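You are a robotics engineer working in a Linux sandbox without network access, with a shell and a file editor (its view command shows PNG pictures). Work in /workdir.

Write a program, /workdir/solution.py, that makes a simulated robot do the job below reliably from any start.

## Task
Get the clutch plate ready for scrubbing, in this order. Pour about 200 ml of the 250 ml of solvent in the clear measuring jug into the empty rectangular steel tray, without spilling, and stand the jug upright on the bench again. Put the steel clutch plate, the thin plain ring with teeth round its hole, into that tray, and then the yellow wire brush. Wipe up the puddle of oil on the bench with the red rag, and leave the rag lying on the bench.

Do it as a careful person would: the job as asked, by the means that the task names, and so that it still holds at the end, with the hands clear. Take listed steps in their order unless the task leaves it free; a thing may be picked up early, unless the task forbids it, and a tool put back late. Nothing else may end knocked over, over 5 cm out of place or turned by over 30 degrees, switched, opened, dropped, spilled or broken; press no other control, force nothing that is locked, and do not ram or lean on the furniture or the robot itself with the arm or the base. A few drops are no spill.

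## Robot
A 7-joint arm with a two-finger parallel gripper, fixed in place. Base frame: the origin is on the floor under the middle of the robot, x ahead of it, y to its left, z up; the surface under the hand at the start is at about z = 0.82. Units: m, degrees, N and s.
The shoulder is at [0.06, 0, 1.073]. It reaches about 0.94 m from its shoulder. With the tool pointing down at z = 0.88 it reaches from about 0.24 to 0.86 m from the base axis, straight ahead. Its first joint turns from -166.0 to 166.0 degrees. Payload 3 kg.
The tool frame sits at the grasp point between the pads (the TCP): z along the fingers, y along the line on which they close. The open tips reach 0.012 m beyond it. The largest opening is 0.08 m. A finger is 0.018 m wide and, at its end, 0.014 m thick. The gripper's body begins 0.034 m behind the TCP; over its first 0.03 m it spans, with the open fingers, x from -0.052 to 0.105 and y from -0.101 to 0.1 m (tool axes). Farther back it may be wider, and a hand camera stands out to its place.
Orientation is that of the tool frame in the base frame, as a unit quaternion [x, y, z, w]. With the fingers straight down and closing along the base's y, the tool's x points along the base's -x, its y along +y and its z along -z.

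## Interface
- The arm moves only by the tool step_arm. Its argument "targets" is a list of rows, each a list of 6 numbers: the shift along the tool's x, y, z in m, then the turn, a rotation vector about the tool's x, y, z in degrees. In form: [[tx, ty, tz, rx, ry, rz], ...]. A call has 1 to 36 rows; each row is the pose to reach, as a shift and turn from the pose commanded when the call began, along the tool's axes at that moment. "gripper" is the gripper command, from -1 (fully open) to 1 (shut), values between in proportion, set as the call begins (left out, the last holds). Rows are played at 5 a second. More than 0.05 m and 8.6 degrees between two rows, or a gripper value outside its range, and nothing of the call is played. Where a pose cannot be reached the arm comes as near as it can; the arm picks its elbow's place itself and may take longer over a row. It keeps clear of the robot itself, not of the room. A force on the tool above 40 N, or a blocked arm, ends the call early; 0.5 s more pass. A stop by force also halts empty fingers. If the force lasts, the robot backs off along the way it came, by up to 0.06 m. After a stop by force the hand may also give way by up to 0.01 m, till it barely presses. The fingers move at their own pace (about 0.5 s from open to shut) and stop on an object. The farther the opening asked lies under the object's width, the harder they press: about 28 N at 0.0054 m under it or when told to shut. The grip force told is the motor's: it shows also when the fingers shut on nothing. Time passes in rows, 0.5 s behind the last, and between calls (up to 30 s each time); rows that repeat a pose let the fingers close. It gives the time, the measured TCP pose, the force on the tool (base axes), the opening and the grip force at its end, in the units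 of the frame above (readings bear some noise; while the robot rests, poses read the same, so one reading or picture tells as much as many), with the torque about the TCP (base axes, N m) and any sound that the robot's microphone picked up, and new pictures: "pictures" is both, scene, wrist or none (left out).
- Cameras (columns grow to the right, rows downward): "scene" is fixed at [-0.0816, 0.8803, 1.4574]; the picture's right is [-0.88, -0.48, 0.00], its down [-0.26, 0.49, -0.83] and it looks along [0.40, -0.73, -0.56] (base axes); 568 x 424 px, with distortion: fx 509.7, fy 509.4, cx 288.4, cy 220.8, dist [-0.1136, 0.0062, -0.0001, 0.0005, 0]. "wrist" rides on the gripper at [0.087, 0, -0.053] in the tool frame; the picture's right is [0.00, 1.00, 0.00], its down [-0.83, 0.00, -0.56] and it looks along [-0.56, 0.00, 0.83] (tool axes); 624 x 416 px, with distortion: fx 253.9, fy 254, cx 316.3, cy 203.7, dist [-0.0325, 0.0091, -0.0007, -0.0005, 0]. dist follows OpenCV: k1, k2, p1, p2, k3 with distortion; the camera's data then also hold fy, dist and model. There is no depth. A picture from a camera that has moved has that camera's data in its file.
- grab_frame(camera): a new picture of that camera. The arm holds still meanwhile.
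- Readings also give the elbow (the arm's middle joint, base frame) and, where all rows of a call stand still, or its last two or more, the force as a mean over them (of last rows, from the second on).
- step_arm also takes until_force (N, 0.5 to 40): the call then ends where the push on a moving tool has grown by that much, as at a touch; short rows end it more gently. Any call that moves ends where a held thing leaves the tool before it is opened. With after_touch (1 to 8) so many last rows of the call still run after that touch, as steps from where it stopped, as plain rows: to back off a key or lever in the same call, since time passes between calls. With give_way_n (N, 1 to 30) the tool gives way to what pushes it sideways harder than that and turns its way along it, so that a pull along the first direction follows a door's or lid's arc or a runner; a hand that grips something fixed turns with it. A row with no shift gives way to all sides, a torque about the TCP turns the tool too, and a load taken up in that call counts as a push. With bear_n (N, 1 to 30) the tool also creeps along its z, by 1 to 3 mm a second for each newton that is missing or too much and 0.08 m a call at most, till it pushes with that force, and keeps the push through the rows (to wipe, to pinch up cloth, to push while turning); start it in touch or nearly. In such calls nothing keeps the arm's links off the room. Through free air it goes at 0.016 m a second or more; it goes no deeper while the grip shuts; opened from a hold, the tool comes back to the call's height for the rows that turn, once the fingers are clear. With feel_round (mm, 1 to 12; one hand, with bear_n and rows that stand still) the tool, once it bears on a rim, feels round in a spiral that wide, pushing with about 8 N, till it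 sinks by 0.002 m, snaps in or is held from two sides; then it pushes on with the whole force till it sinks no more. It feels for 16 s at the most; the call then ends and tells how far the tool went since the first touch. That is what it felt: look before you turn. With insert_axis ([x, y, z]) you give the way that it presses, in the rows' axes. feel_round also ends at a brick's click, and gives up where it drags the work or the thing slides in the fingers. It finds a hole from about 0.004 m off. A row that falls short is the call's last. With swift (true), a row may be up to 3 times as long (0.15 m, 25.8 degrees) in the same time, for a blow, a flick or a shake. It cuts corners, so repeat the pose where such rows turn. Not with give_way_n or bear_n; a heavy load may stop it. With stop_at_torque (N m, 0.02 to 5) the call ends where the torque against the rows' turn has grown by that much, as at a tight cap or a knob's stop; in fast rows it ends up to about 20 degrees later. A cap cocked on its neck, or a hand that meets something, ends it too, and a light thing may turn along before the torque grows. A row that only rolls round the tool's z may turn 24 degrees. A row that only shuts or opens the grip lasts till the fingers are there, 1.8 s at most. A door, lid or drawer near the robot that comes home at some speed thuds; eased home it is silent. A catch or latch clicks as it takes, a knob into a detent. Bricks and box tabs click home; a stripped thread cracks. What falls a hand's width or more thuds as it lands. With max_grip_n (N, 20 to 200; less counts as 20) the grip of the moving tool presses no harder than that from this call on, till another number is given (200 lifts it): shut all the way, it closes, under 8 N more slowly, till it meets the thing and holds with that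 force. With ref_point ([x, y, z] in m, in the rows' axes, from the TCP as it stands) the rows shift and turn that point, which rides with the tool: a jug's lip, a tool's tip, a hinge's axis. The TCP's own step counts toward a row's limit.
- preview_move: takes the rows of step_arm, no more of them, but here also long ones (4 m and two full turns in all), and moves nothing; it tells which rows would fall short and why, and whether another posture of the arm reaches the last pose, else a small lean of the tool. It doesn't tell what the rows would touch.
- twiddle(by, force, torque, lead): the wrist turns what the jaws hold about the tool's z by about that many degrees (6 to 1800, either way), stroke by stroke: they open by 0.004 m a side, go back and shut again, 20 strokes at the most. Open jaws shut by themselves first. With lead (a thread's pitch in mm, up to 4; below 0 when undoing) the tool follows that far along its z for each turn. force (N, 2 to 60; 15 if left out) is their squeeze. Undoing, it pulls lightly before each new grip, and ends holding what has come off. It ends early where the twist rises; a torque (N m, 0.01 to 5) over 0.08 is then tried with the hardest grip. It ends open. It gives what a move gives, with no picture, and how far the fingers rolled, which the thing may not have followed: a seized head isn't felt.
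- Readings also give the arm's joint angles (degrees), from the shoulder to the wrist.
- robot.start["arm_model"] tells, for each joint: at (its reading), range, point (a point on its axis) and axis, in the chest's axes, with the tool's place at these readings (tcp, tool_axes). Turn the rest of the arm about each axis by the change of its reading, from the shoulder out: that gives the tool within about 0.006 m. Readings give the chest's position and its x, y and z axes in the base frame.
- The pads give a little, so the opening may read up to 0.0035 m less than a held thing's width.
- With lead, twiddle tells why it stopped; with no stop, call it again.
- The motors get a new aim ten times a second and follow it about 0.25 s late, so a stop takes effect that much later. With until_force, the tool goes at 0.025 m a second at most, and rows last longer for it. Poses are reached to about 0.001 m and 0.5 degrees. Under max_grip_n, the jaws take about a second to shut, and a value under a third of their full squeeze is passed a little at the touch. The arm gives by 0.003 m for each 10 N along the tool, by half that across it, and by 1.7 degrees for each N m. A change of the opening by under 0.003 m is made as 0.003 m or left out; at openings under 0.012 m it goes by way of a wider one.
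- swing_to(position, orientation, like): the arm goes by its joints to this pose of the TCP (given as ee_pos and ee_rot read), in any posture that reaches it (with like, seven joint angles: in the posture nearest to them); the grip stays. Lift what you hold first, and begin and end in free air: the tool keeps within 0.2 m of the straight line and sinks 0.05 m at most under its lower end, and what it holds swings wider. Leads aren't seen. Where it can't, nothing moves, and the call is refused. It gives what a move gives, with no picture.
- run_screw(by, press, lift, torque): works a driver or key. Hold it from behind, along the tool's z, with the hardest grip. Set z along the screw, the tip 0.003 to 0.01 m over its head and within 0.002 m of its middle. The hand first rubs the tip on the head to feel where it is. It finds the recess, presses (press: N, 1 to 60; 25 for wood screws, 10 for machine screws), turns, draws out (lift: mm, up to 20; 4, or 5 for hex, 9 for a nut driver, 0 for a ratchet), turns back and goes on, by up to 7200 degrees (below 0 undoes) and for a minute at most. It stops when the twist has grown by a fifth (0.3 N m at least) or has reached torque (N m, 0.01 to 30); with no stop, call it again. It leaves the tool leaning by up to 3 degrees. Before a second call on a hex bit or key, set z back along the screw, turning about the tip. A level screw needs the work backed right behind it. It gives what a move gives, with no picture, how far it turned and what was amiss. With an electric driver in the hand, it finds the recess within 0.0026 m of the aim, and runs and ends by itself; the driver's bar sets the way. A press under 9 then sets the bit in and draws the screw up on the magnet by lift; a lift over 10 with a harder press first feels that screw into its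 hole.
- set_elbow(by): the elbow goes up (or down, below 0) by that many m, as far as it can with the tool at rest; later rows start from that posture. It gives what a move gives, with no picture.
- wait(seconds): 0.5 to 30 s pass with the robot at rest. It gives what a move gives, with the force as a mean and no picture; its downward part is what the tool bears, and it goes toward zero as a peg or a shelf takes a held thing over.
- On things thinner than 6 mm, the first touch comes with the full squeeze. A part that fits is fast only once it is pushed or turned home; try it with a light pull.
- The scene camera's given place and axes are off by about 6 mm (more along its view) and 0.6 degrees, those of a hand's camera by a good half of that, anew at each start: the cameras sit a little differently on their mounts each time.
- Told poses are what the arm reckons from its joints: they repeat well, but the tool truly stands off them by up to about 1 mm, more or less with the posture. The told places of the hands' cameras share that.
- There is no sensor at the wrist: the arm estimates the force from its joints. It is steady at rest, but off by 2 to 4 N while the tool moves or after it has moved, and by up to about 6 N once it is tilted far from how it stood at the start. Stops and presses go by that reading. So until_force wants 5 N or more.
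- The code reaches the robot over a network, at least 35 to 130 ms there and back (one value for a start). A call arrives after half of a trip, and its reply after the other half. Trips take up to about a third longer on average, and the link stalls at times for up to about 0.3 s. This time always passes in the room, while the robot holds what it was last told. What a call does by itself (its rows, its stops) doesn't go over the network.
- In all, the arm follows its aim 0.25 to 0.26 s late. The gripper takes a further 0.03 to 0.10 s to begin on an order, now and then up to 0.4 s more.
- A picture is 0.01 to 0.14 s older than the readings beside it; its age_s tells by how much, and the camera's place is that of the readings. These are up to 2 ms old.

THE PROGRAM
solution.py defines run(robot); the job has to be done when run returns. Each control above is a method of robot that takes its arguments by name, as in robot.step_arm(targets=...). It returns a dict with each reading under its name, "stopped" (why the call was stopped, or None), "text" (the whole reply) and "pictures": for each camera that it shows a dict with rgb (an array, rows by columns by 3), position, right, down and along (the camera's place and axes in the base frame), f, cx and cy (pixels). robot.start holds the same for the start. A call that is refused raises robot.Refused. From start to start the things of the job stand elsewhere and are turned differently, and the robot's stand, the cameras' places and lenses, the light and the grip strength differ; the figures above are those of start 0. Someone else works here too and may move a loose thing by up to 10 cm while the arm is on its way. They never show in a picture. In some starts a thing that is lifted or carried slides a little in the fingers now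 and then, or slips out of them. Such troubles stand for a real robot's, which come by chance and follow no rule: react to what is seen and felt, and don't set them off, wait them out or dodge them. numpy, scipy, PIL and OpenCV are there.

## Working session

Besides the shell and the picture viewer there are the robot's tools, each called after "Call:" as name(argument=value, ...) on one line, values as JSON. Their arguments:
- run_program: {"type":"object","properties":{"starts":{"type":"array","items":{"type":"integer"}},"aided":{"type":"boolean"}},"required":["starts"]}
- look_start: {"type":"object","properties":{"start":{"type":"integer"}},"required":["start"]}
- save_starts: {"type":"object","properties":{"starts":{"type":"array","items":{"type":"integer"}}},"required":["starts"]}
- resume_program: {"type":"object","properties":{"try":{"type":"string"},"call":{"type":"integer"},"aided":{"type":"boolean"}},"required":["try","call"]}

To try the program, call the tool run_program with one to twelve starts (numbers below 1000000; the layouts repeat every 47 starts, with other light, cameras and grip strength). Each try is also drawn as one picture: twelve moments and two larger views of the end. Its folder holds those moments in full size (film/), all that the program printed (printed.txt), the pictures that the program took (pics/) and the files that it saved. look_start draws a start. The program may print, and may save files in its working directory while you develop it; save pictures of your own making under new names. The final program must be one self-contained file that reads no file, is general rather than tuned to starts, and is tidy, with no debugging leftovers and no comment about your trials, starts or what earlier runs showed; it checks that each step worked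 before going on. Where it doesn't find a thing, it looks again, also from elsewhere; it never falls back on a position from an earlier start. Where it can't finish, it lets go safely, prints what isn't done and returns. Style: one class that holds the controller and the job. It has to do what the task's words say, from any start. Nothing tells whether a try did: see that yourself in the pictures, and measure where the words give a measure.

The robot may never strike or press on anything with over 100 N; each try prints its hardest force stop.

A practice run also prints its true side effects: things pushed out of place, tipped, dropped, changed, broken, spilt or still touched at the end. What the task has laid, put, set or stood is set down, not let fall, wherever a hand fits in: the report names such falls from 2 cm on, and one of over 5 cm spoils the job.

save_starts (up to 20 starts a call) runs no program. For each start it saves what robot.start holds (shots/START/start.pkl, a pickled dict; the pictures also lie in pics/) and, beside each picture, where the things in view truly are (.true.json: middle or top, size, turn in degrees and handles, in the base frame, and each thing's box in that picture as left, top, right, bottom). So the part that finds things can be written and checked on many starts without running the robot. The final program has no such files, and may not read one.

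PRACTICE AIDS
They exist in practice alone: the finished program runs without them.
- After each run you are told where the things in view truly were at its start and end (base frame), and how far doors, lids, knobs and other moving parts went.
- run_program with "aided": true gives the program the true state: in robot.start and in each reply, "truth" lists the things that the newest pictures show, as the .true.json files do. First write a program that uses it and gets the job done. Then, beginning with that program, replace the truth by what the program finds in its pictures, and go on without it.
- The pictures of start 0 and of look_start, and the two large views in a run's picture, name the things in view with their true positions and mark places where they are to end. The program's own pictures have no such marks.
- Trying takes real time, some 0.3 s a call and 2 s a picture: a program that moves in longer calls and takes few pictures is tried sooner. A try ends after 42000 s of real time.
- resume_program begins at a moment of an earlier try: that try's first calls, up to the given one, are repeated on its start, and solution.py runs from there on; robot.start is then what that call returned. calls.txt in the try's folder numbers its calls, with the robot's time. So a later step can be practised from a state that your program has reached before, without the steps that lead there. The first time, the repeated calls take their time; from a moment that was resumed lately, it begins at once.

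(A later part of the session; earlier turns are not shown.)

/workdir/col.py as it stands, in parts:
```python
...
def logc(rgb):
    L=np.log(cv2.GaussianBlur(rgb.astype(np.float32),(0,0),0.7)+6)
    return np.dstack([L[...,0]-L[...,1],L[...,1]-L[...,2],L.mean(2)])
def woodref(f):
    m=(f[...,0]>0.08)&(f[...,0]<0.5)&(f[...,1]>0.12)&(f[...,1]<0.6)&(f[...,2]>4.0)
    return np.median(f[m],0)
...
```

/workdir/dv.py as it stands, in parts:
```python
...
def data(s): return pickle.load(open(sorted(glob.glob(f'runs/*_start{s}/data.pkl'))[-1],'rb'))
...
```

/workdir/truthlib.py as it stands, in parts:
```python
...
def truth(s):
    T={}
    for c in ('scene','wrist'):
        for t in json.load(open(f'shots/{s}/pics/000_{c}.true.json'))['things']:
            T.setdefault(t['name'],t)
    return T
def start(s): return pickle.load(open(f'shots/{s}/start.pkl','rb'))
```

```bash
cd /workdir && for f in camlib.py cal.py unw.py col.py dv.py vw.py truthlib.py; do echo "#### $f"; cat $f; done; ls runs
```

```text
#### camlib.py
import numpy as np, cv2, pickle
class Cam:
    def __init__(s,p):
        s.rgb=p['rgb']; s.o=np.array(p['position'],float); s.A=np.array([p['right'],p['down'],p['along']],float)
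        s.K=np.array([[p['f'],0,p['cx']],[0,p.get('fy',p['f']),p['cy']],[0,0,1.]]); s.d=np.array(p.get('dist',[0]*5),float)
    def proj(s,P):
        P=np.asarray(P,float); q=(P-s.o)@s.A.T
        z=np.maximum(q[...,2],1e-6); x=q[...,0]/z; y=q[...,1]/z; r2=x*x+y*y
        k1,k2,p1,p2,k3=s.d; g=1+r2*(k1+r2*(k2+r2*k3))
        u=x*g+2*p1*x*y+p2*(r2+2*x*x); v=y*g+p1*(r2+2*y*y)+2*p2*x*y
        return np.stack([u*s.K[0,0]+s.K[0,2],v*s.K[1,1]+s.K[1,2]],-1)
    def ray(s,uv):
        n=cv2.undistortPoints(np.asarray(uv,float).reshape(-1,1,2),s.K,s.d).reshape(-1,2)
        return np.c_[n,np.ones(len(n))]@s.A
    def plane(s,uv,z):
        r=s.ray(uv); return s.o+r*((z-s.o[2])/r[:,2])[:,None]
    def ortho(s,o,ex,ey,res,nx,ny):
        g=np.array(o)+(np.arange(nx)-nx/2)[None,:,None]*res*np.array(ex)+(np.arange(ny)-ny/2)[:,None,None]*res*np.array(ey)
        m=s.proj(g).astype(np.float32)
        return cv2.remap(s.rgb,m[...,0],m[...,1],cv2.INTER_CUBIC)
def ld(f,c=None):
    d=pickle.load(open(f,'rb'))['pictures']
    return Cam(d[c] if c else list(d.values())[-1])
def gridlines(im,res,step=0.01):
    im=im.copy(); h,w=im.shape[:2]; k=step/res
    for i in range(-40,41):
        x=int(round(w/2+i*k)); y=int(round(h/2+i*k))
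        for j in range(-40,41):
            yy=int(round(h/2+j*k))
            if 0<=x<w and 0<=yy<h: cv2.circle(im,(x,yy),2 if (i%5==0 and j%5==0) else 1,(0,0,255) if (i%5==0 and j%5==0) else (0,255,255),-1)
    return im
#### cal.py
from camlib import *
from dv import data
from scipy.optimize import least_squares
from scipy.spatial.transform import Rotation as Rot
import time
BENCH=0.82
class View(Cam):
    def __init__(s,p):
        super().__init__(p); s.o0=s.o.copy(); s.A0=s.A.copy()
    def adjust(s,th):
        s.o=s.o0+th[:3]@s.A0; s.A=Rot.from_rotvec(th[3:6]).as_matrix()@s.A0
    def valid(s,P):
        uv=s.proj(P); u,v=uv[...,0],uv[...,1]; h,w=s.rgb.shape[:2]
        z=(P-s.o)@s.A[2]
        du=abs(u-w/2)
        hand=(v>255)&(du>70)&(du<160+(v-255)*0.9)|(v>h-35)
        return (z>0.05)&(u>2)&(u<w-3)&(v>2)&(v<h-3)&~hand
def gridpts(c,res,nx,ny,z):
    x=c[0]+(np.arange(nx)-nx/2)*res; y=c[1]+(np.arange(ny)-ny/2)*res
    return np.stack([*np.meshgrid(x,y),np.full((ny,nx),z)],-1)
def warp(v,G,img=None):
    m=v.proj(G).astype(np.float32); return cv2.remap(v.rgb if img is None else img,m[...,0],m[...,1],cv2.INTER_LINEAR)
def calibrate(views,verbose=False):
    res=0.0015; G=gridpts((0.5,0.05),res,700,1100,BENCH)
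    tex=[];ok=[]
    for v in views:
        im=warp(v,G).astype(np.float32)+4; g=np.log(im.sum(2)); 
        hp=cv2.GaussianBlur(g,(0,0),1.0)-cv2.GaussianBlur(g,(0,0),6)
        tex.append(np.clip(128+hp*700,0,255).astype(np.uint8))
        near=np.linalg.norm(G-v.o,axis=-1)<0.8
        warm=cv2.GaussianBlur(np.log(im[...,0]/im[...,2]),(0,0),2)
        m=v.valid(G)&near&(warm>0.22)
        ok.append(cv2.erode(m.astype(np.uint8),np.ones((21,21))))
    M=[]
    for i in range(len(views)):
        for j in range(i+1,len(views)):
            a=cv2.goodFeaturesToTrack(tex[i],120,0.01,12,mask=ok[i]&ok[j],blockSize=11)
            if a is None: continue
            b,s1,_=cv2.calcOpticalFlowPyrLK(tex[i],tex[j],a,None,winSize=(21,21),maxLevel=2)
            a=a[:,0]; b=b[:,0]
            ncc=np.array([np.corrcoef(cv2.getRectSubPix(tex[i],(21,21),tuple(p)).ravel(),cv2.getRectSubPix(tex[j],(21,21),tuple(q)).ravel())[0,1] for p,q in zip(a,np.clip(b,0,[699,1099]).astype(np.float32))])
            good=(s1[:,0]>0)&(ncc>0.75)&(np.linalg.norm(a-b,axis=1)<9)
            if good.sum()<3: continue
            P=lambda k:np.c_[G[0,0,:2]+k[good]*res,np.full(good.sum(),BENCH)]
            M.append((i,j,(P(a)-views[i].o)@views[i].A.T,(P(b)-views[j].o)@views[j].A.T))
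    sig=np.array([0.003]*3+[np.radians(0.35)]*3)
    def hit(v,r):
        d=r@v.A; return (v.o+d*((BENCH-v.o[2])/d[:,2])[:,None])[:,:2]
    def f(x):
        for v in views: v.adjust(x*sig)
        return np.concatenate([(hit(views[i],a)-hit(views[j],b)).ravel()/0.0005 for i,j,a,b in M]+[x])
    r0=f(np.zeros(6)); s=least_squares(f,np.zeros(6),loss='cauchy',f_scale=1.5); r=f(s.x)
    if verbose: print(len(r)//2,'med before %.2f after %.2f mm'%(np.median(abs(r0))*.5,np.median(abs(r))*.5),np.round(s.x[:3]*3,1),np.round(s.x[3:]*.35,2),'sd',np.round(np.sqrt(np.diag(np.linalg.inv(s.jac.T@s.jac)))*[3,3,3,.35,.35,.35],2))
    return s.x*sig
STARTS=[2,5,6,0,47,3,4,11,17,18,21,30,33,46,42]
if __name__=='__main__':
    TH={}
    for s in STARTS:
        d=data(s); t=time.time()
        calibrate([View(d[f's{k}']['pictures']['wrist']) for k in range(5)],True)
        TH[s]=calibrate([View(d[k]['pictures']['wrist']) for k in d if k!='start'],True)
    pickle.dump(TH,open('th.pkl','wb'))
#### unw.py
from cal import *
from vw import grid
TH=pickle.load(open('th.pkl','rb'))
def views(s,names=None):
    d=data(s); out={}
    for k in d:
        if k=='start' or (names and k not in names): continue
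        v=View(d[k]['pictures']['wrist']); v.adjust(TH[s]); out[k]=v
    return out
def tru(s):
    d=data(s); T={}
    for k in d:
        for t in d[k]['truth']: T[t['name']]=t
    return T
def jugpose(s):
    j=tru(s)['measuring jug']; a=np.radians(j['yaw']); return np.array(j['centre'][:2])-0.0145*np.array([np.cos(a),np.sin(a)]),a+np.pi
def unwrap(v,c,a0=None,zres=0.0004):
    if a0 is None: a0=np.arctan2(*(v.o[:2]-c)[::-1])-np.pi/2
    a=a0+np.radians(np.arange(0,360,0.6)); z=np.arange(0.155,-0.012,-zres)
    r=(0.0465+0.081*z)[:,None]
    G=np.stack([c[0]+r*np.cos(a),c[1]+r*np.sin(a),0.82+z[:,None]+0*a],-1)
    m=v.proj(G).astype(np.float32); return cv2.remap(v.rgb,m[...,0],m[...,1],cv2.INTER_CUBIC),z
if __name__=='__main__':
    ims=[]
    for s,n in [(0,'jlow'),(47,'jlow'),(3,'jlow'),(3,'j0'),(17,'jlow'),(42,'jlow')]:
        v=views(s,[n])[n]; c,a=jugpose(s); im,z=unwrap(v,c)
        im=np.clip((im-im.mean((0,1)))*2+128,0,255).astype(np.uint8)
        for h in range(0,151,10):
            y=int(round((0.155-h/1000)/0.0004))
            for x in range(0,600,75): cv2.line(im,(x,y),(x+(8 if h%50==0 else 3),y),(0,255,0),1)
        cv2.putText(im,f'{s} {n}',(250,20),0,.6,(255,255,0),1); ims.append(im[:,:,::-1])
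    cv2.imwrite('tmp/a.png',grid(ims,2))
#### col.py
from unw import *
def logc(rgb):
    L=np.log(cv2.GaussianBlur(rgb.astype(np.float32),(0,0),0.7)+6)
    return np.dstack([L[...,0]-L[...,1],L[...,1]-L[...,2],L.mean(2)])
def woodref(f):
    m=(f[...,0]>0.08)&(f[...,0]<0.5)&(f[...,1]>0.12)&(f[...,1]<0.6)&(f[...,2]>4.0)
    return np.median(f[m],0)
if __name__=='__main__':
    np.set_printoptions(precision=2,suppress=True,linewidth=200)
    for s in STARTS:
        V=views(s); T=tru(s); b=T['workbench top']; a=np.radians(b['yaw']); Rb=np.array([[np.cos(a),-np.sin(a)],[np.sin(a),np.cos(a)]])
        W=np.array([woodref(logc(v.rgb)) for v in V.values()])
        v=V['s2']; f=logc(v.rgb)-woodref(logc(v.rgb))
        def at(v,P,r):
            f=logc(v.rgb)-woodref(logc(v.rgb))
            G=gridpts(P,r/4,9,9,P[2]); return np.median(warp(v,G,f.astype(np.float32)).reshape(-1,3),0)
        oil=np.r_[np.array(b['top'][:2])+Rb@[0.11,-0.19],0.82]
        jc,_=jugpose(s); pl=np.array(T['steel clutch plate']['centre'])
        print('%2d'%s,'wood',W.mean(0),W.std(0),'rag',at(v,T['red rag']['centre'],.04),'brush',at(V['brush'],np.array(T['yellow wire brush']['centre'])+[0,0,.006],.003),'oil',at(V['oil'],oil,.012),'liq',at(V['s3'],np.r_[jc,.858],.03),'plate',at(V['plate'],pl+[.04,0,0],.006))
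    ims=[]
    for s in (5,21,4):
        V=views(s); G=gridpts((0.6,0.2),0.0025,400,440,0.82); F=[]
        for k in range(5):
            v=V[f's{k}']; f=logc(v.rgb); f=warp(v,G,(f-woodref(f)).astype(np.float32)); f[~v.valid(G)|(np.linalg.norm(G-v.o,axis=-1)>0.9)]=np.nan; F.append(f)
        m=np.nan_to_num(np.nanmedian(F,0))
        for c in range(3): ims.append(cv2.applyColorMap(np.clip(128+m[...,c]*(500,400,200)[c],0,255).astype(np.uint8),cv2.COLORMAP_TURBO))
    cv2.imwrite('tmp/a.png',grid(ims,3))
#### dv.py
import sys,pickle,cv2,numpy as np,glob
from vw import grid
def data(s): return pickle.load(open(sorted(glob.glob(f'runs/*_start{s}/data.pkl'))[-1],'rb'))
if __name__=='__main__':
    ims=[]; sc=float(sys.argv[3])
    for a in sys.argv[4:]:
        s,n=a.split(':'); d=data(s)
        im=d[n]['pictures']['wrist']['rgb'][:,:,::-1] if n in d else np.zeros((416,624,3),np.uint8)
        ims.append(cv2.resize(im,None,fx=sc,fy=sc,interpolation=cv2.INTER_AREA))
    cv2.imwrite(sys.argv[1],grid(ims,int(sys.argv[2])))
#### vw.py
import sys, pickle, numpy as np, cv2
# vw.py out cols scale file[:x0,y0,x1,y1] ...
def rd(f):
    crop=None
    if ':' in f: f,c=f.split(':'); crop=[int(v) for v in c.split(',')]
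    if f.endswith('.pkl'):
        d=pickle.load(open(f,'rb')); im=list(d['pictures'].values())[-1]['rgb'][:,:,::-1]
    else: im=cv2.imread(f)
    if crop: im=im[crop[1]:crop[3],crop[0]:crop[2]]
    return np.ascontiguousarray(im)
def grid(ims,cols):
    h=max(i.shape[0] for i in ims); w=max(i.shape[1] for i in ims)
    out=np.zeros((h*((len(ims)+cols-1)//cols),w*cols,3),np.uint8)
    for k,i in enumerate(ims): out[k//cols*h:k//cols*h+i.shape[0],k%cols*w:k%cols*w+i.shape[1]]=i
    return out
if __name__=='__main__':
    sc=float(sys.argv[3])
    ims=[cv2.resize(rd(f),None,fx=sc,fy=sc,interpolation=cv2.INTER_CUBIC if sc>1 else cv2.INTER_AREA) for f in sys.argv[4:]]
    cv2.imwrite(sys.argv[1],grid(ims,int(sys.argv[2])))
#### truthlib.py
import json,pickle,numpy as np
def truth(s):
    T={}
    for c in ('scene','wrist'):
        for t in json.load(open(f'shots/{s}/pics/000_{c}.true.json'))['things']:
            T.setdefault(t['name'],t)
    return T
def start(s): return pickle.load(open(f'shots/{s}/start.pkl','rb'))
002_start1
005_start0
006_start0
007_start0
008_start0
009_start2
009_start5
009_start6
010_start0
010_start11
010_start17
010_start18
010_start21
010_start3
010_start30
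010_start33
010_start4
010_start42
010_start46
010_start47
011_start3
012_start2
013_start0
013_start39
```

```bash
cd /workdir && for f in e4.py e5.py e6.py e7.py; do echo "#### $f"; cat $f; done; python3 -c "
from truthlib import *
T=truth(0)
for k,v in T.items(): print(k,{a:b for a,b in v.items() if a!='name'})
"
```

```text
#### e4.py
def op(w): return 1-2*w/0.08
def run(robot):
    a=Arm(robot); K=Kin(robot.start)
    def tr(n):
        for t in a.snap('x','scene')['truth']:
            if t['name']==n: return t
    for k,(F,w,yaw,ins) in enumerate([(12,0.08,0,0.1),(20,0.08,35,0.1),(8,0.06,-55,0.1),(15,0.05,0,0.1)]):
        t=tr('red rag'); C=np.array(t['corners']); c=C[np.argmin(np.hypot(C[:,0],C[:,1]))]
        p=c+unit(np.array(t['centre'])-c)*ins; p[2]=0.833; R=down(yaw)
        a.move(p+[0,0,0.1],R,gripper=op(w)); a.move(p+[0,0,0.01],R,step=0.02)
        a.move(p-[0,0,0.008],R,step=0.002,until_force=6); a.brief('touch')
        a.grip(op(w),5,bear_n=F); a.brief('bear')
        a.grip(1,8,bear_n=F); a.brief('pinch'); a.snap(f'pinch{k}')
        a.move(p+[0,0,0.06],R,step=0.01); a.brief('lift'); a.snap(f'lift{k}'); a.snap(f'lift_s{k}','scene'); t=tr('red rag'); print(t['centre'],t['top_z'])
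        a.move(p+[0,0,0.01],R,step=0.01); a.grip(-1,3); a.move(p+[0,0,0.1],R)
#### e5.py
def run(robot):
    a=Arm(robot); K=Kin(robot.start); out={'start':robot.start}
    def go(p,R,name):
        m,q=posture(K,p,R)
        if m<3: print(name,'no posture'); return False
        try: a.swing(p,R,like=list(q))
        except robot.Refused as e: print(name,'refused',e); return False
        if a.last['stopped']: print(name,a.last['stopped'])
        d=robot.grab_frame(camera='wrist'); out[name]=d
        for t in d['truth']: a.T[t['name']]=t
        return True
    def up():
        if a.p[2]<1.1: a.move(np.r_[a.p[:2],1.12])
    for k,az in enumerate((-50,-20,10,40,70)):
        el=(72,66)[k%2]
        cam=rz(az)@np.array([(0.33,0.42)[k%2],0,(1.32,1.27)[k%2]])+[0.06,0,0]
        go(*view_pose(cam,0,az,el),f's{k}')
    azof=lambda c:np.degrees(np.arctan2(c[1],c[0]-0.06))
    j=a.T['measuring jug']; c=np.array(j['centre'])+rz(j['yaw'])@[-0.0145,0,0]; az=azof(c)
    go(*view_pose(c,0.3,az,85),'jtop')
    c=np.array(a.T['measuring jug']['centre'])+rz(a.T['measuring jug']['yaw'])@[-0.0145,0,0]
    for k,da in enumerate((-90,90)):
        go(*view_pose(c+[0,0,0.02],0.27,az+da,55),f'j{k}'); up()
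    go(*view_pose(c+[0,0,0.0],0.24,az+90,35),f'jlow'); up()
    c=np.array(a.T['wash tray']['centre']); go(*view_pose(c,0.3,azof(c),70),'tray')
    b=a.T['workbench top']; c=np.array(b['top'])+rz(b['yaw'])@[0.09,-0.19,0]; go(*view_pose(c,0.22,azof(c),65),'oil')
    c=np.array(a.T['steel clutch plate']['centre']); go(*view_pose(c,0.2,azof(c),65),'plate'); up()
    c=np.array(a.T['yellow wire brush']['centre']); go(*view_pose(c,0.27,azof(c),80),'brush')
    pickle.dump(out,open('data.pkl','wb'))
#### e6.py
def op(w): return 1-2*w/0.08
def run(robot):
    a=Arm(robot); K=Kin(robot.start)
    def tr(n):
        for t in a.snap('x','scene')['truth']:
            if t['name']==n: return t
    t=tr('red rag'); C=np.array(t['corners']); c=C[np.argmin(np.hypot(C[:,0],C[:,1]))]
    p=c+unit(np.array(t['centre'])-c)*0.13; p[2]=0.833; R=down(0)
    a.move(p+[0,0,0.1],R); a.move(p+[0,0,0.01],R,step=0.02)
    a.move(p-[0,0,0.008],R,step=0.002,until_force=6); a.brief('touch')
    a.grip(-1,3,bear_n=12); a.grip(1,3,bear_n=12); a.brief('pinch')
    a.move(p+[0,0,0.02],R,step=0.005); a.brief('lift');a.grip(1,3); a.brief('lift'); a.snap('lift')
    oil=np.array([0.537,0.126,0.835]); U=rz(-45)[:,0]; V=rz(-45)[:,1]; R=down(45)
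    a.move(oil+0.14*U-0.03*V+[0,0,0.03],R,step=0.015); a.brief('mid'); a.snap('mid_s','scene')
    a.move(oil+0.06*U+[0,0,0.01],R,step=0.015); a.snap('pre'); a.snap('pre_s','scene')
    a.move(oil+0.06*U-[0,0,0.01],R,step=0.002,until_force=6); a.brief('touch')
    z=a.p[2]; oil[2]=z
    a.move(oil-0.06*U,R,step=0.01,bear_n=8); a.brief('stroke'); a.snap('w1')
    a.move(oil-0.14*U-0.05*V+[0,0,0.06],R,step=0.02); a.snap('w1_s','scene')
    a.move(oil-0.06*U-0.02*V+[0,0,0.01],R,step=0.02); a.move(a.p-[0,0,0.02],R,step=0.002,until_force=6); a.brief('touch')
    for dv,du in ((-0.02,0.06),(0.02,0.06),(0.02,-0.06),(0,-0.06),(0,0.06)):
        a.move(np.r_[(oil+du*U+dv*V)[:2],a.p[2]],R,step=0.01,bear_n=8); a.brief('stroke')
    a.move(oil+0.2*U-0.03*V+[0,0,0.03],R,step=0.015); a.snap('w2_s','scene')
    a.move(oil+0.2*U-0.03*V+[0,0,0.005],R,step=0.015); a.grip(-1,3); a.move(a.p+[0,0,0.15])
    a.swing(*view_pose(oil,0.25,15,70)); a.snap('end'); a.snap('end_s','scene')
#### e7.py
def run(robot):
    a=Arm(robot); K=Kin(robot.start)
    def tr(n):
        for t in a.snap('x','scene')['truth']:
            if t['name']==n: return t
    C=[(-0.089,0,0.133),(-0.085,0,0.131),(-0.085,0,0.135),(-0.081,0,0.134),(-0.076,0,0.135),(-0.072,0,0.135),(-0.072,0,0.139)]
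    for k,g in enumerate(C):
        j=tr('measuring jug'); c=np.array(j['centre']); yaw=j['yaw']+180
        Rj=rz(yaw); o=np.r_[c[:2],0.82]+Rj@[0.0145,0,0]
        p=o+Rj@g; R=Rj@DOWN
        if k==0: a.swing(p+[0,0,0.07],R,like=list(posture(K,p,R)[1]))
        a.move(p+[0,0,0.05],R,gripper=0); a.move(p,R,step=0.02)
        a.grip(1,4); a.snap(f'grip{k}'); a.move(p+[0,0,0.08],R,step=0.01); j=tr('measuring jug'); t0=j['tilt']
        a.move(a.p,Rj@turn([0,1,0],-25)@DOWN,ang=2); a.move(a.p,R,ang=2); j2=tr('measuring jug'); a.snap(f'lift{k}')
        th=np.radians(j2['tilt']-25)
        print(g,a.last['width'],a.last['grasp_force'],'sag',t0,'after back tilt',j2['tilt'],'max lever %.3f'%((-g[0]-0.004)*np.cos(th)-(g[2]-0.04)*np.sin(th)))
        a.move(p+[0,0,0.035],R,step=0.02); a.move(p-[0,0,0.003],R,step=0.004,until_force=7)
        a.grip(0,3); a.move(a.p+[0,0,0.05])
measuring jug {'centre': [0.179, 0.419, 0.892], 'size': [0.173, 0.12, 0.145], 'yaw': -11.0, 'tilt': 0, 'foot_top_z': [0.82, 0.965], 'handles': [[0.258, 0.404, 0.9]], 'box': [238, 284, 338, 405]}
wash tray {'centre': [0.587, 0.29, 0.847], 'size': [0.238, 0.168, 0.055], 'yaw': 135.0, 'tilt': 0, 'foot_top_z': [0.82, 0.875], 'box': [97, 203, 185, 290]}
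workbench top {'top': [0.593, 0.338, 0.82], 'size': [1.588, 0.768], 'yaw': -45.0}
steel clutch plate {'centre': [0.653, -0.045, 0.821], 'size': [0.108, 0.108, 0.002], 'yaw': -7.0, 'tilt': 0, 'foot_top_z': [0.82, 0.822], 'box': [191, 171, 233, 191]}
yellow wire brush {'centre': [0.303, 0.163, 0.826], 'size': [0.19, 0.016, 0.022], 'yaw': -91.0, 'tilt': 5, 'foot_top_z': [0.806, 0.846], 'box': [267, 230, 316, 290]}
red rag {'centre': [0.806, 0.142, 0.823], 'corners': [[0.778, 0.302, 0.821], [0.642, 0.122, 0.821], [0.833, -0.022, 0.821], [0.963, 0.157, 0.821]], 'top_z': 0.839, 'own_corners': [[0.833, -0.022, 0.821], [0.963, 0.157, 0.821], [0.778, 0.302, 0.821], [0.642, 0.122, 0.821]], 'lies_open': 0.99, 'box': [70, 169, 170, 234]}
friction disc {'centre': [0.38, 0.508, 0.828], 'size': [0.122, 0.122, 0.003], 'yaw': 71.0, 'tilt': 0, 'foot_top_z': [0.826, 0.83], 'box': [112, 333, 189, 394]}
```

View /workdir/start0/pics/000_scene.png

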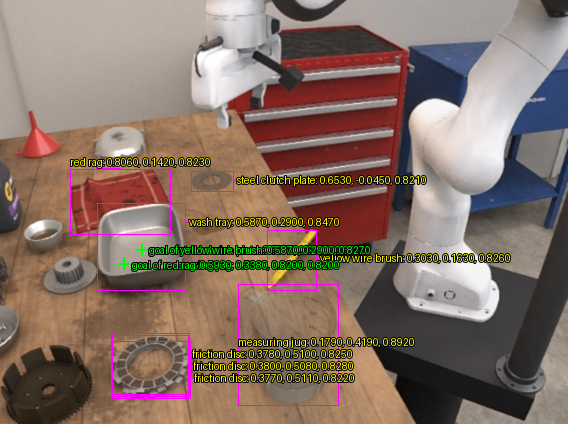

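```bash
cd /workdir && python3 dv.py tmp/a.png 3 0.8 0:s0 0:s1 0:s2 0:s3 0:s4 0:jtop 0:j0 0:jlow 0:tray 0:oil 0:plate 0:brush
```

```text
(no output)
```

View /workdir/tmp/a.png

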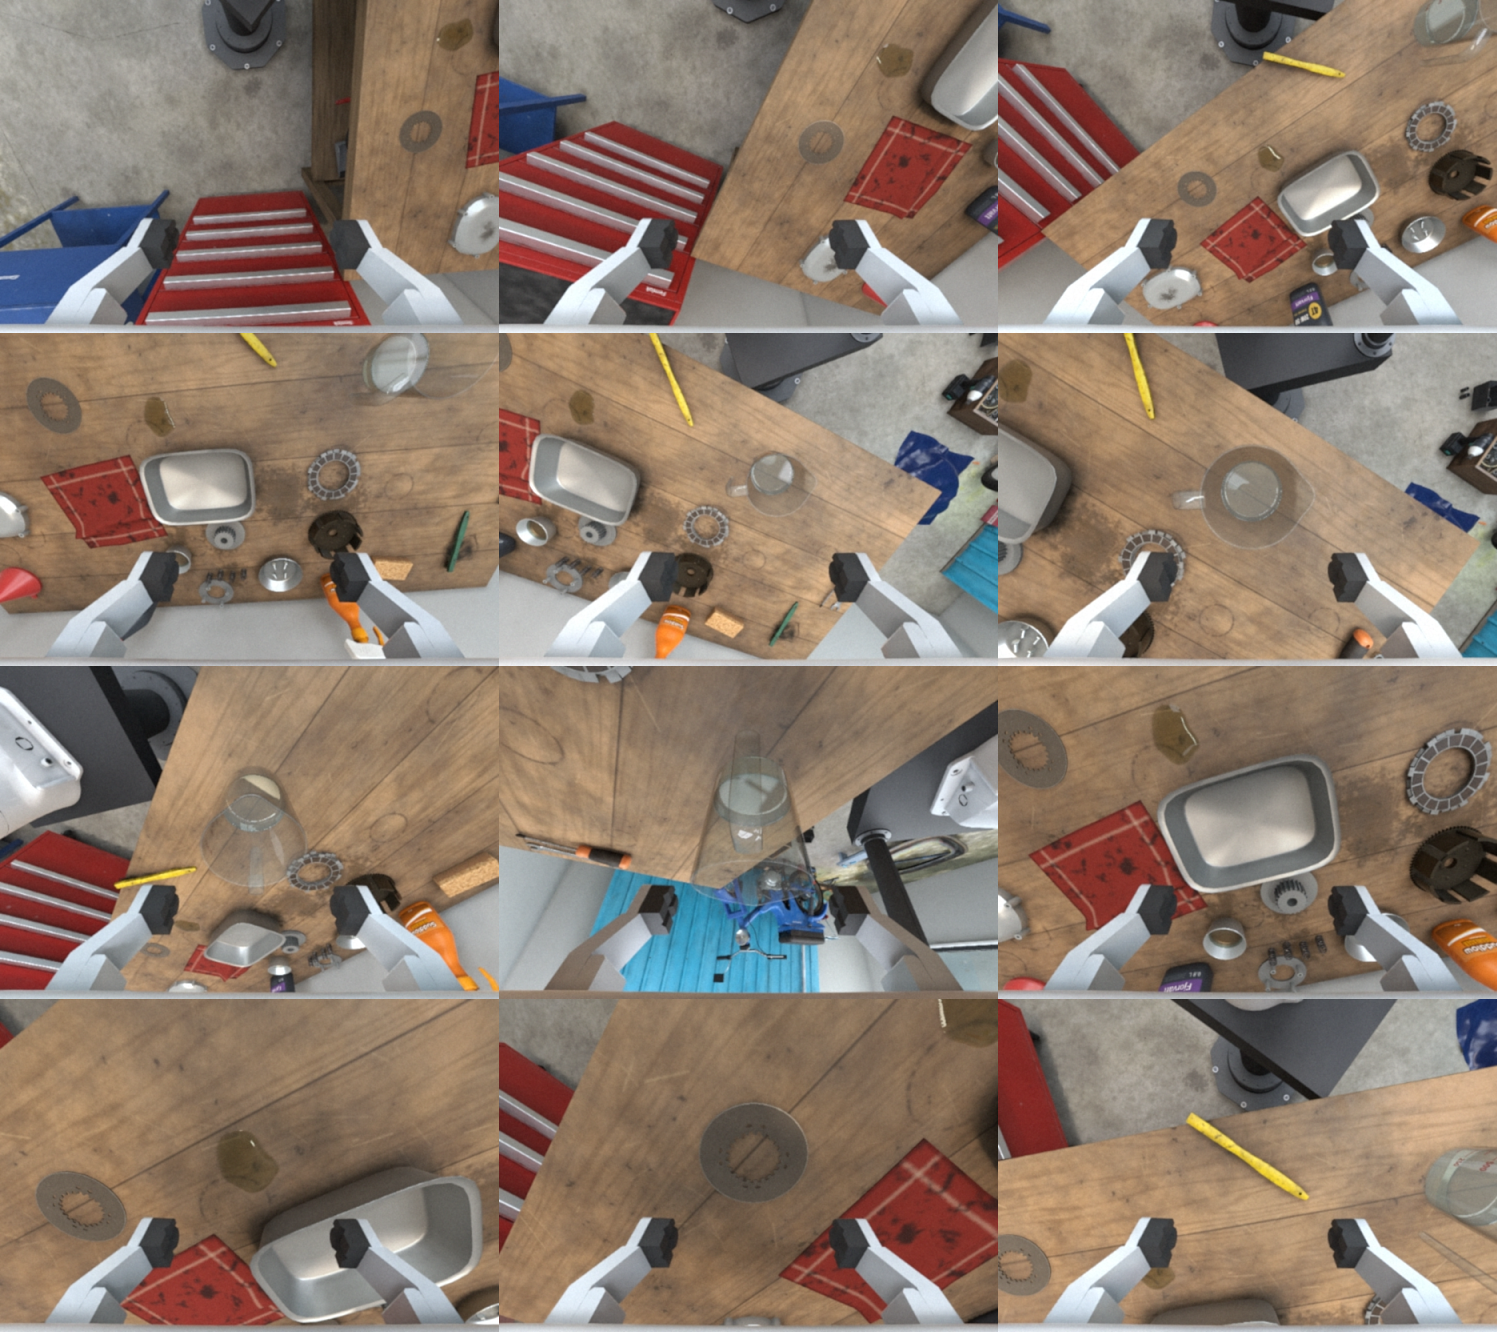

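```bash
cd /workdir && ls runs/006_start0 runs/012_start2 runs/013_start0 && python3 vw.py tmp/a.png 3 1.5 runs/006_start0/grip.pkl:150,0,480,330 runs/006_start0/lift.pkl:150,0,480,330 runs/006_start0/over.pkl:150,0,480,330 runs/006_start0/p40.pkl:150,0,480,330 runs/006_start0/p65.pkl:150,0,480,330 runs/006_start0/after.pkl:150,0,480,330
```

```text
runs/006_start0:
above.pkl
after.pkl
at.pkl
calls.txt
end.pkl
film
film.png
grip.pkl
lift.pkl
lift_s.pkl
over.pkl
p40.pkl
p55.pkl
p60.pkl
p65.pkl
p70.pkl
p75.pkl
pics
printed.txt
ps40.pkl
ps55.pkl
ps60.pkl
ps65.pkl
ps70.pkl
ps75.pkl
solution.py

runs/012_start2:
calls.txt
film
film.png
lift0.pkl
lift1.pkl
lift2.pkl
lift3.pkl
lift4.pkl
lift5.pkl
lift6.pkl
lift7.pkl
pics
printed.txt
solution.py
x.pkl

runs/013_start0:
calls.txt
film
film.png
grip0.pkl
grip1.pkl
grip2.pkl
grip3.pkl
grip4.pkl
grip5.pkl
grip6.pkl
lift0.pkl
lift1.pkl
lift2.pkl
lift3.pkl
lift4.pkl
lift5.pkl
lift6.pkl
pics
printed.txt
solution.py
x.pkl
```

View /workdir/tmp/a.png

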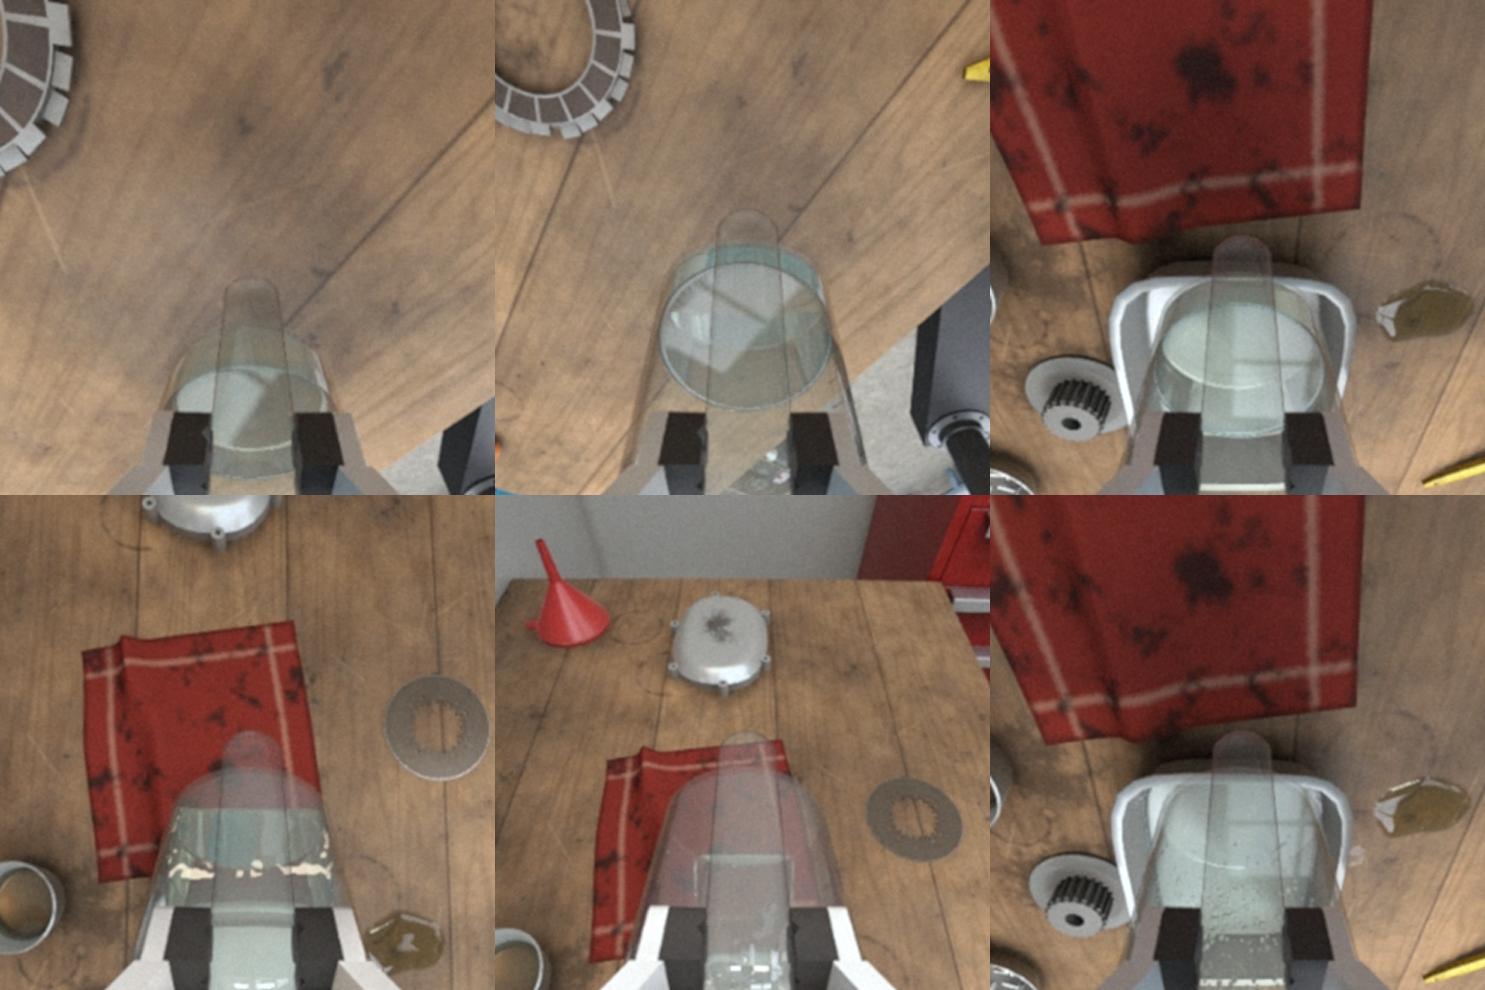

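```bash
cd /workdir && ls runs/011_start3/pics | head -5; cat runs/011_start3/pics/*wrist.json | head -c 900; echo; head -c 900 runs/011_start3/calls.txt; echo; python3 - <<'E'
import pickle,numpy as np
from truthlib import *
from col import logc,woodref
W=np.array([woodref(logc(start(s)['pictures']['wrist']['rgb'])) for s in range(60)])
print(W.min(0),W.max(0),W.mean(0))
print(np.array([start(s)['ee_pos'] for s in range(47)]).min(0),np.array([start(s)['ee_pos'] for s in range(47)]).max(0))
print(start(0).keys())
from dv import data
for s in (0,5,17):
    d=data(s); print(np.round(np.array([woodref(logc(d[k]['pictures']['wrist']['rgb'])) for k in d]).T,2))
E
```

```text
000_scene.json
000_scene.png
000_wrist.json
000_wrist.png
001_scene.json
{"position": [0.3473, 0.0197, 1.1963], "right": [0.0014, 1.0, -0.0], "down": [0.827, -0.0012, 0.5623], "along": [0.5623, -0.0008, -0.827], "f": 253.9, "cx": 316.3, "cy": 203.7, "fy": 254.0, "dist": [-0.0325, 0.0091, -0.0007, -0.0005, 0], "model": "radial", "age_s": 0.041}{"position": [0.6838, 0.1366, 0.9003], "right": [-0.0033, 1.0, 0.0026], "down": [0.8293, 0.0012, 0.5588], "along": [0.5588, 0.004, -0.8293], "f": 253.9, "cx": 316.3, "cy": 203.7, "fy": 254.0, "dist": [-0.0325, 0.0091, -0.0007, -0.0005, 0], "model": "radial", "age_s": 0.037}{"position": [0.5194, 0.022, 0.8998], "right": [-0.7051, 0.7091, 0.0028], "down": [0.5878, 0.5821, 0.562], "along": [0.3968, 0.3978, -0.8272], "f": 253.9, "cx": 316.3, "cy": 203.7, "fy": 254.0, "dist": [-0.0325, 0.0091, -0.0007, -0.0005, 0], "model": "radial", "age_s": 0.017}{"position": [0.4349, 0.1049, 0.8894], "right": [-0.7082, 0.706, -0.0054], "do
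1 0.1 s grab_frame
2 2.9 s step_arm
3 4.5 s step_arm
4 6.6 s step_arm
5 7.8 s step_arm
6 13.8 s step_arm
7 15.2 s step_arm
8 16.4 s step_arm
9 16.5 s grab_frame
10 20.1 s step_arm
11 20.2 s grab_frame
12 22.0 s step_arm
13 22.1 s grab_frame
14 22.3 s grab_frame
15 24.4 s step_arm
16 27.6 s step_arm
17 27.7 s grab_frame
18 29.6 s step_arm
19 29.7 s grab_frame
20 31.3 s step_arm
21 33.2 s step_arm
22 36.6 s step_arm
23 38.2 s step_arm
24 41.4 s step_arm
25 42.6 s step_arm
26 45.9 s step_arm
27 48.7 s step_arm
28 48.8 s grab_frame
29 49.8 s step_arm
30 51.7 s step_arm
31 53.1 s step_arm
32 55.0 s swing_to
33 55.1 s grab_frame
34 55.2 s grab_frame

[0.11697006 0.19628143 4.6658926 ] [0.30512786 0.33527946 4.967445  ] [0.238298   0.25890684 4.806978  ]
[ 0.1173 -0.4363  1.1115] [0.5506 0.5152 1.2093]
dict_keys(['stopped', 'text', 'time_s', 'ee_pos', 'ee_rot', 'contact_force', 'moment', 'width', 'grasp_force', 'joint angles', 'elbow', 'chest position', 'chest axes', 'pictures', 'arm_model'])
[[0.19 0.2  0.2  0.19 0.19 0.19 0.19 0.19 0.17 0.16 0.19 0.19 0.2  0.19]
 [0.23 0.25 0.24 0.23 0.22 0.22 0.22 0.23 0.21 0.2  0.22 0.22 0.23 0.23]
 [4.92 4.72 4.8  4.87 4.82 4.95 4.92 4.9  4.88 4.87 4.75 4.82 4.72 4.99]]
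[[0.15 0.17 0.17 0.16 0.16 0.16 0.16 0.16 0.15 0.14 0.16 0.17 0.16]
 [0.22 0.24 0.23 0.22 0.22 0.22 0.21 0.22 0.21 0.19 0.22 0.23 0.22]
 [4.79 4.61 4.65 4.76 4.79 4.79 4.79 4.74 4.81 4.78 4.75 4.64 4.74]]
[[0.25 0.27 0.26 0.25 0.25 0.25 0.25 0.25 0.24 0.23 0.26 0.25 0.26 0.24]
 [0.25 0.27 0.26 0.25 0.24 0.25 0.24 0.24 0.22 0.21 0.24 0.24 0.24 0.22]
 [4.7  4.61 4.63 4.65 4.69 4.69 4.75 4.74 4.84 4.64 4.6  4.67 4.56 4.62]]
```

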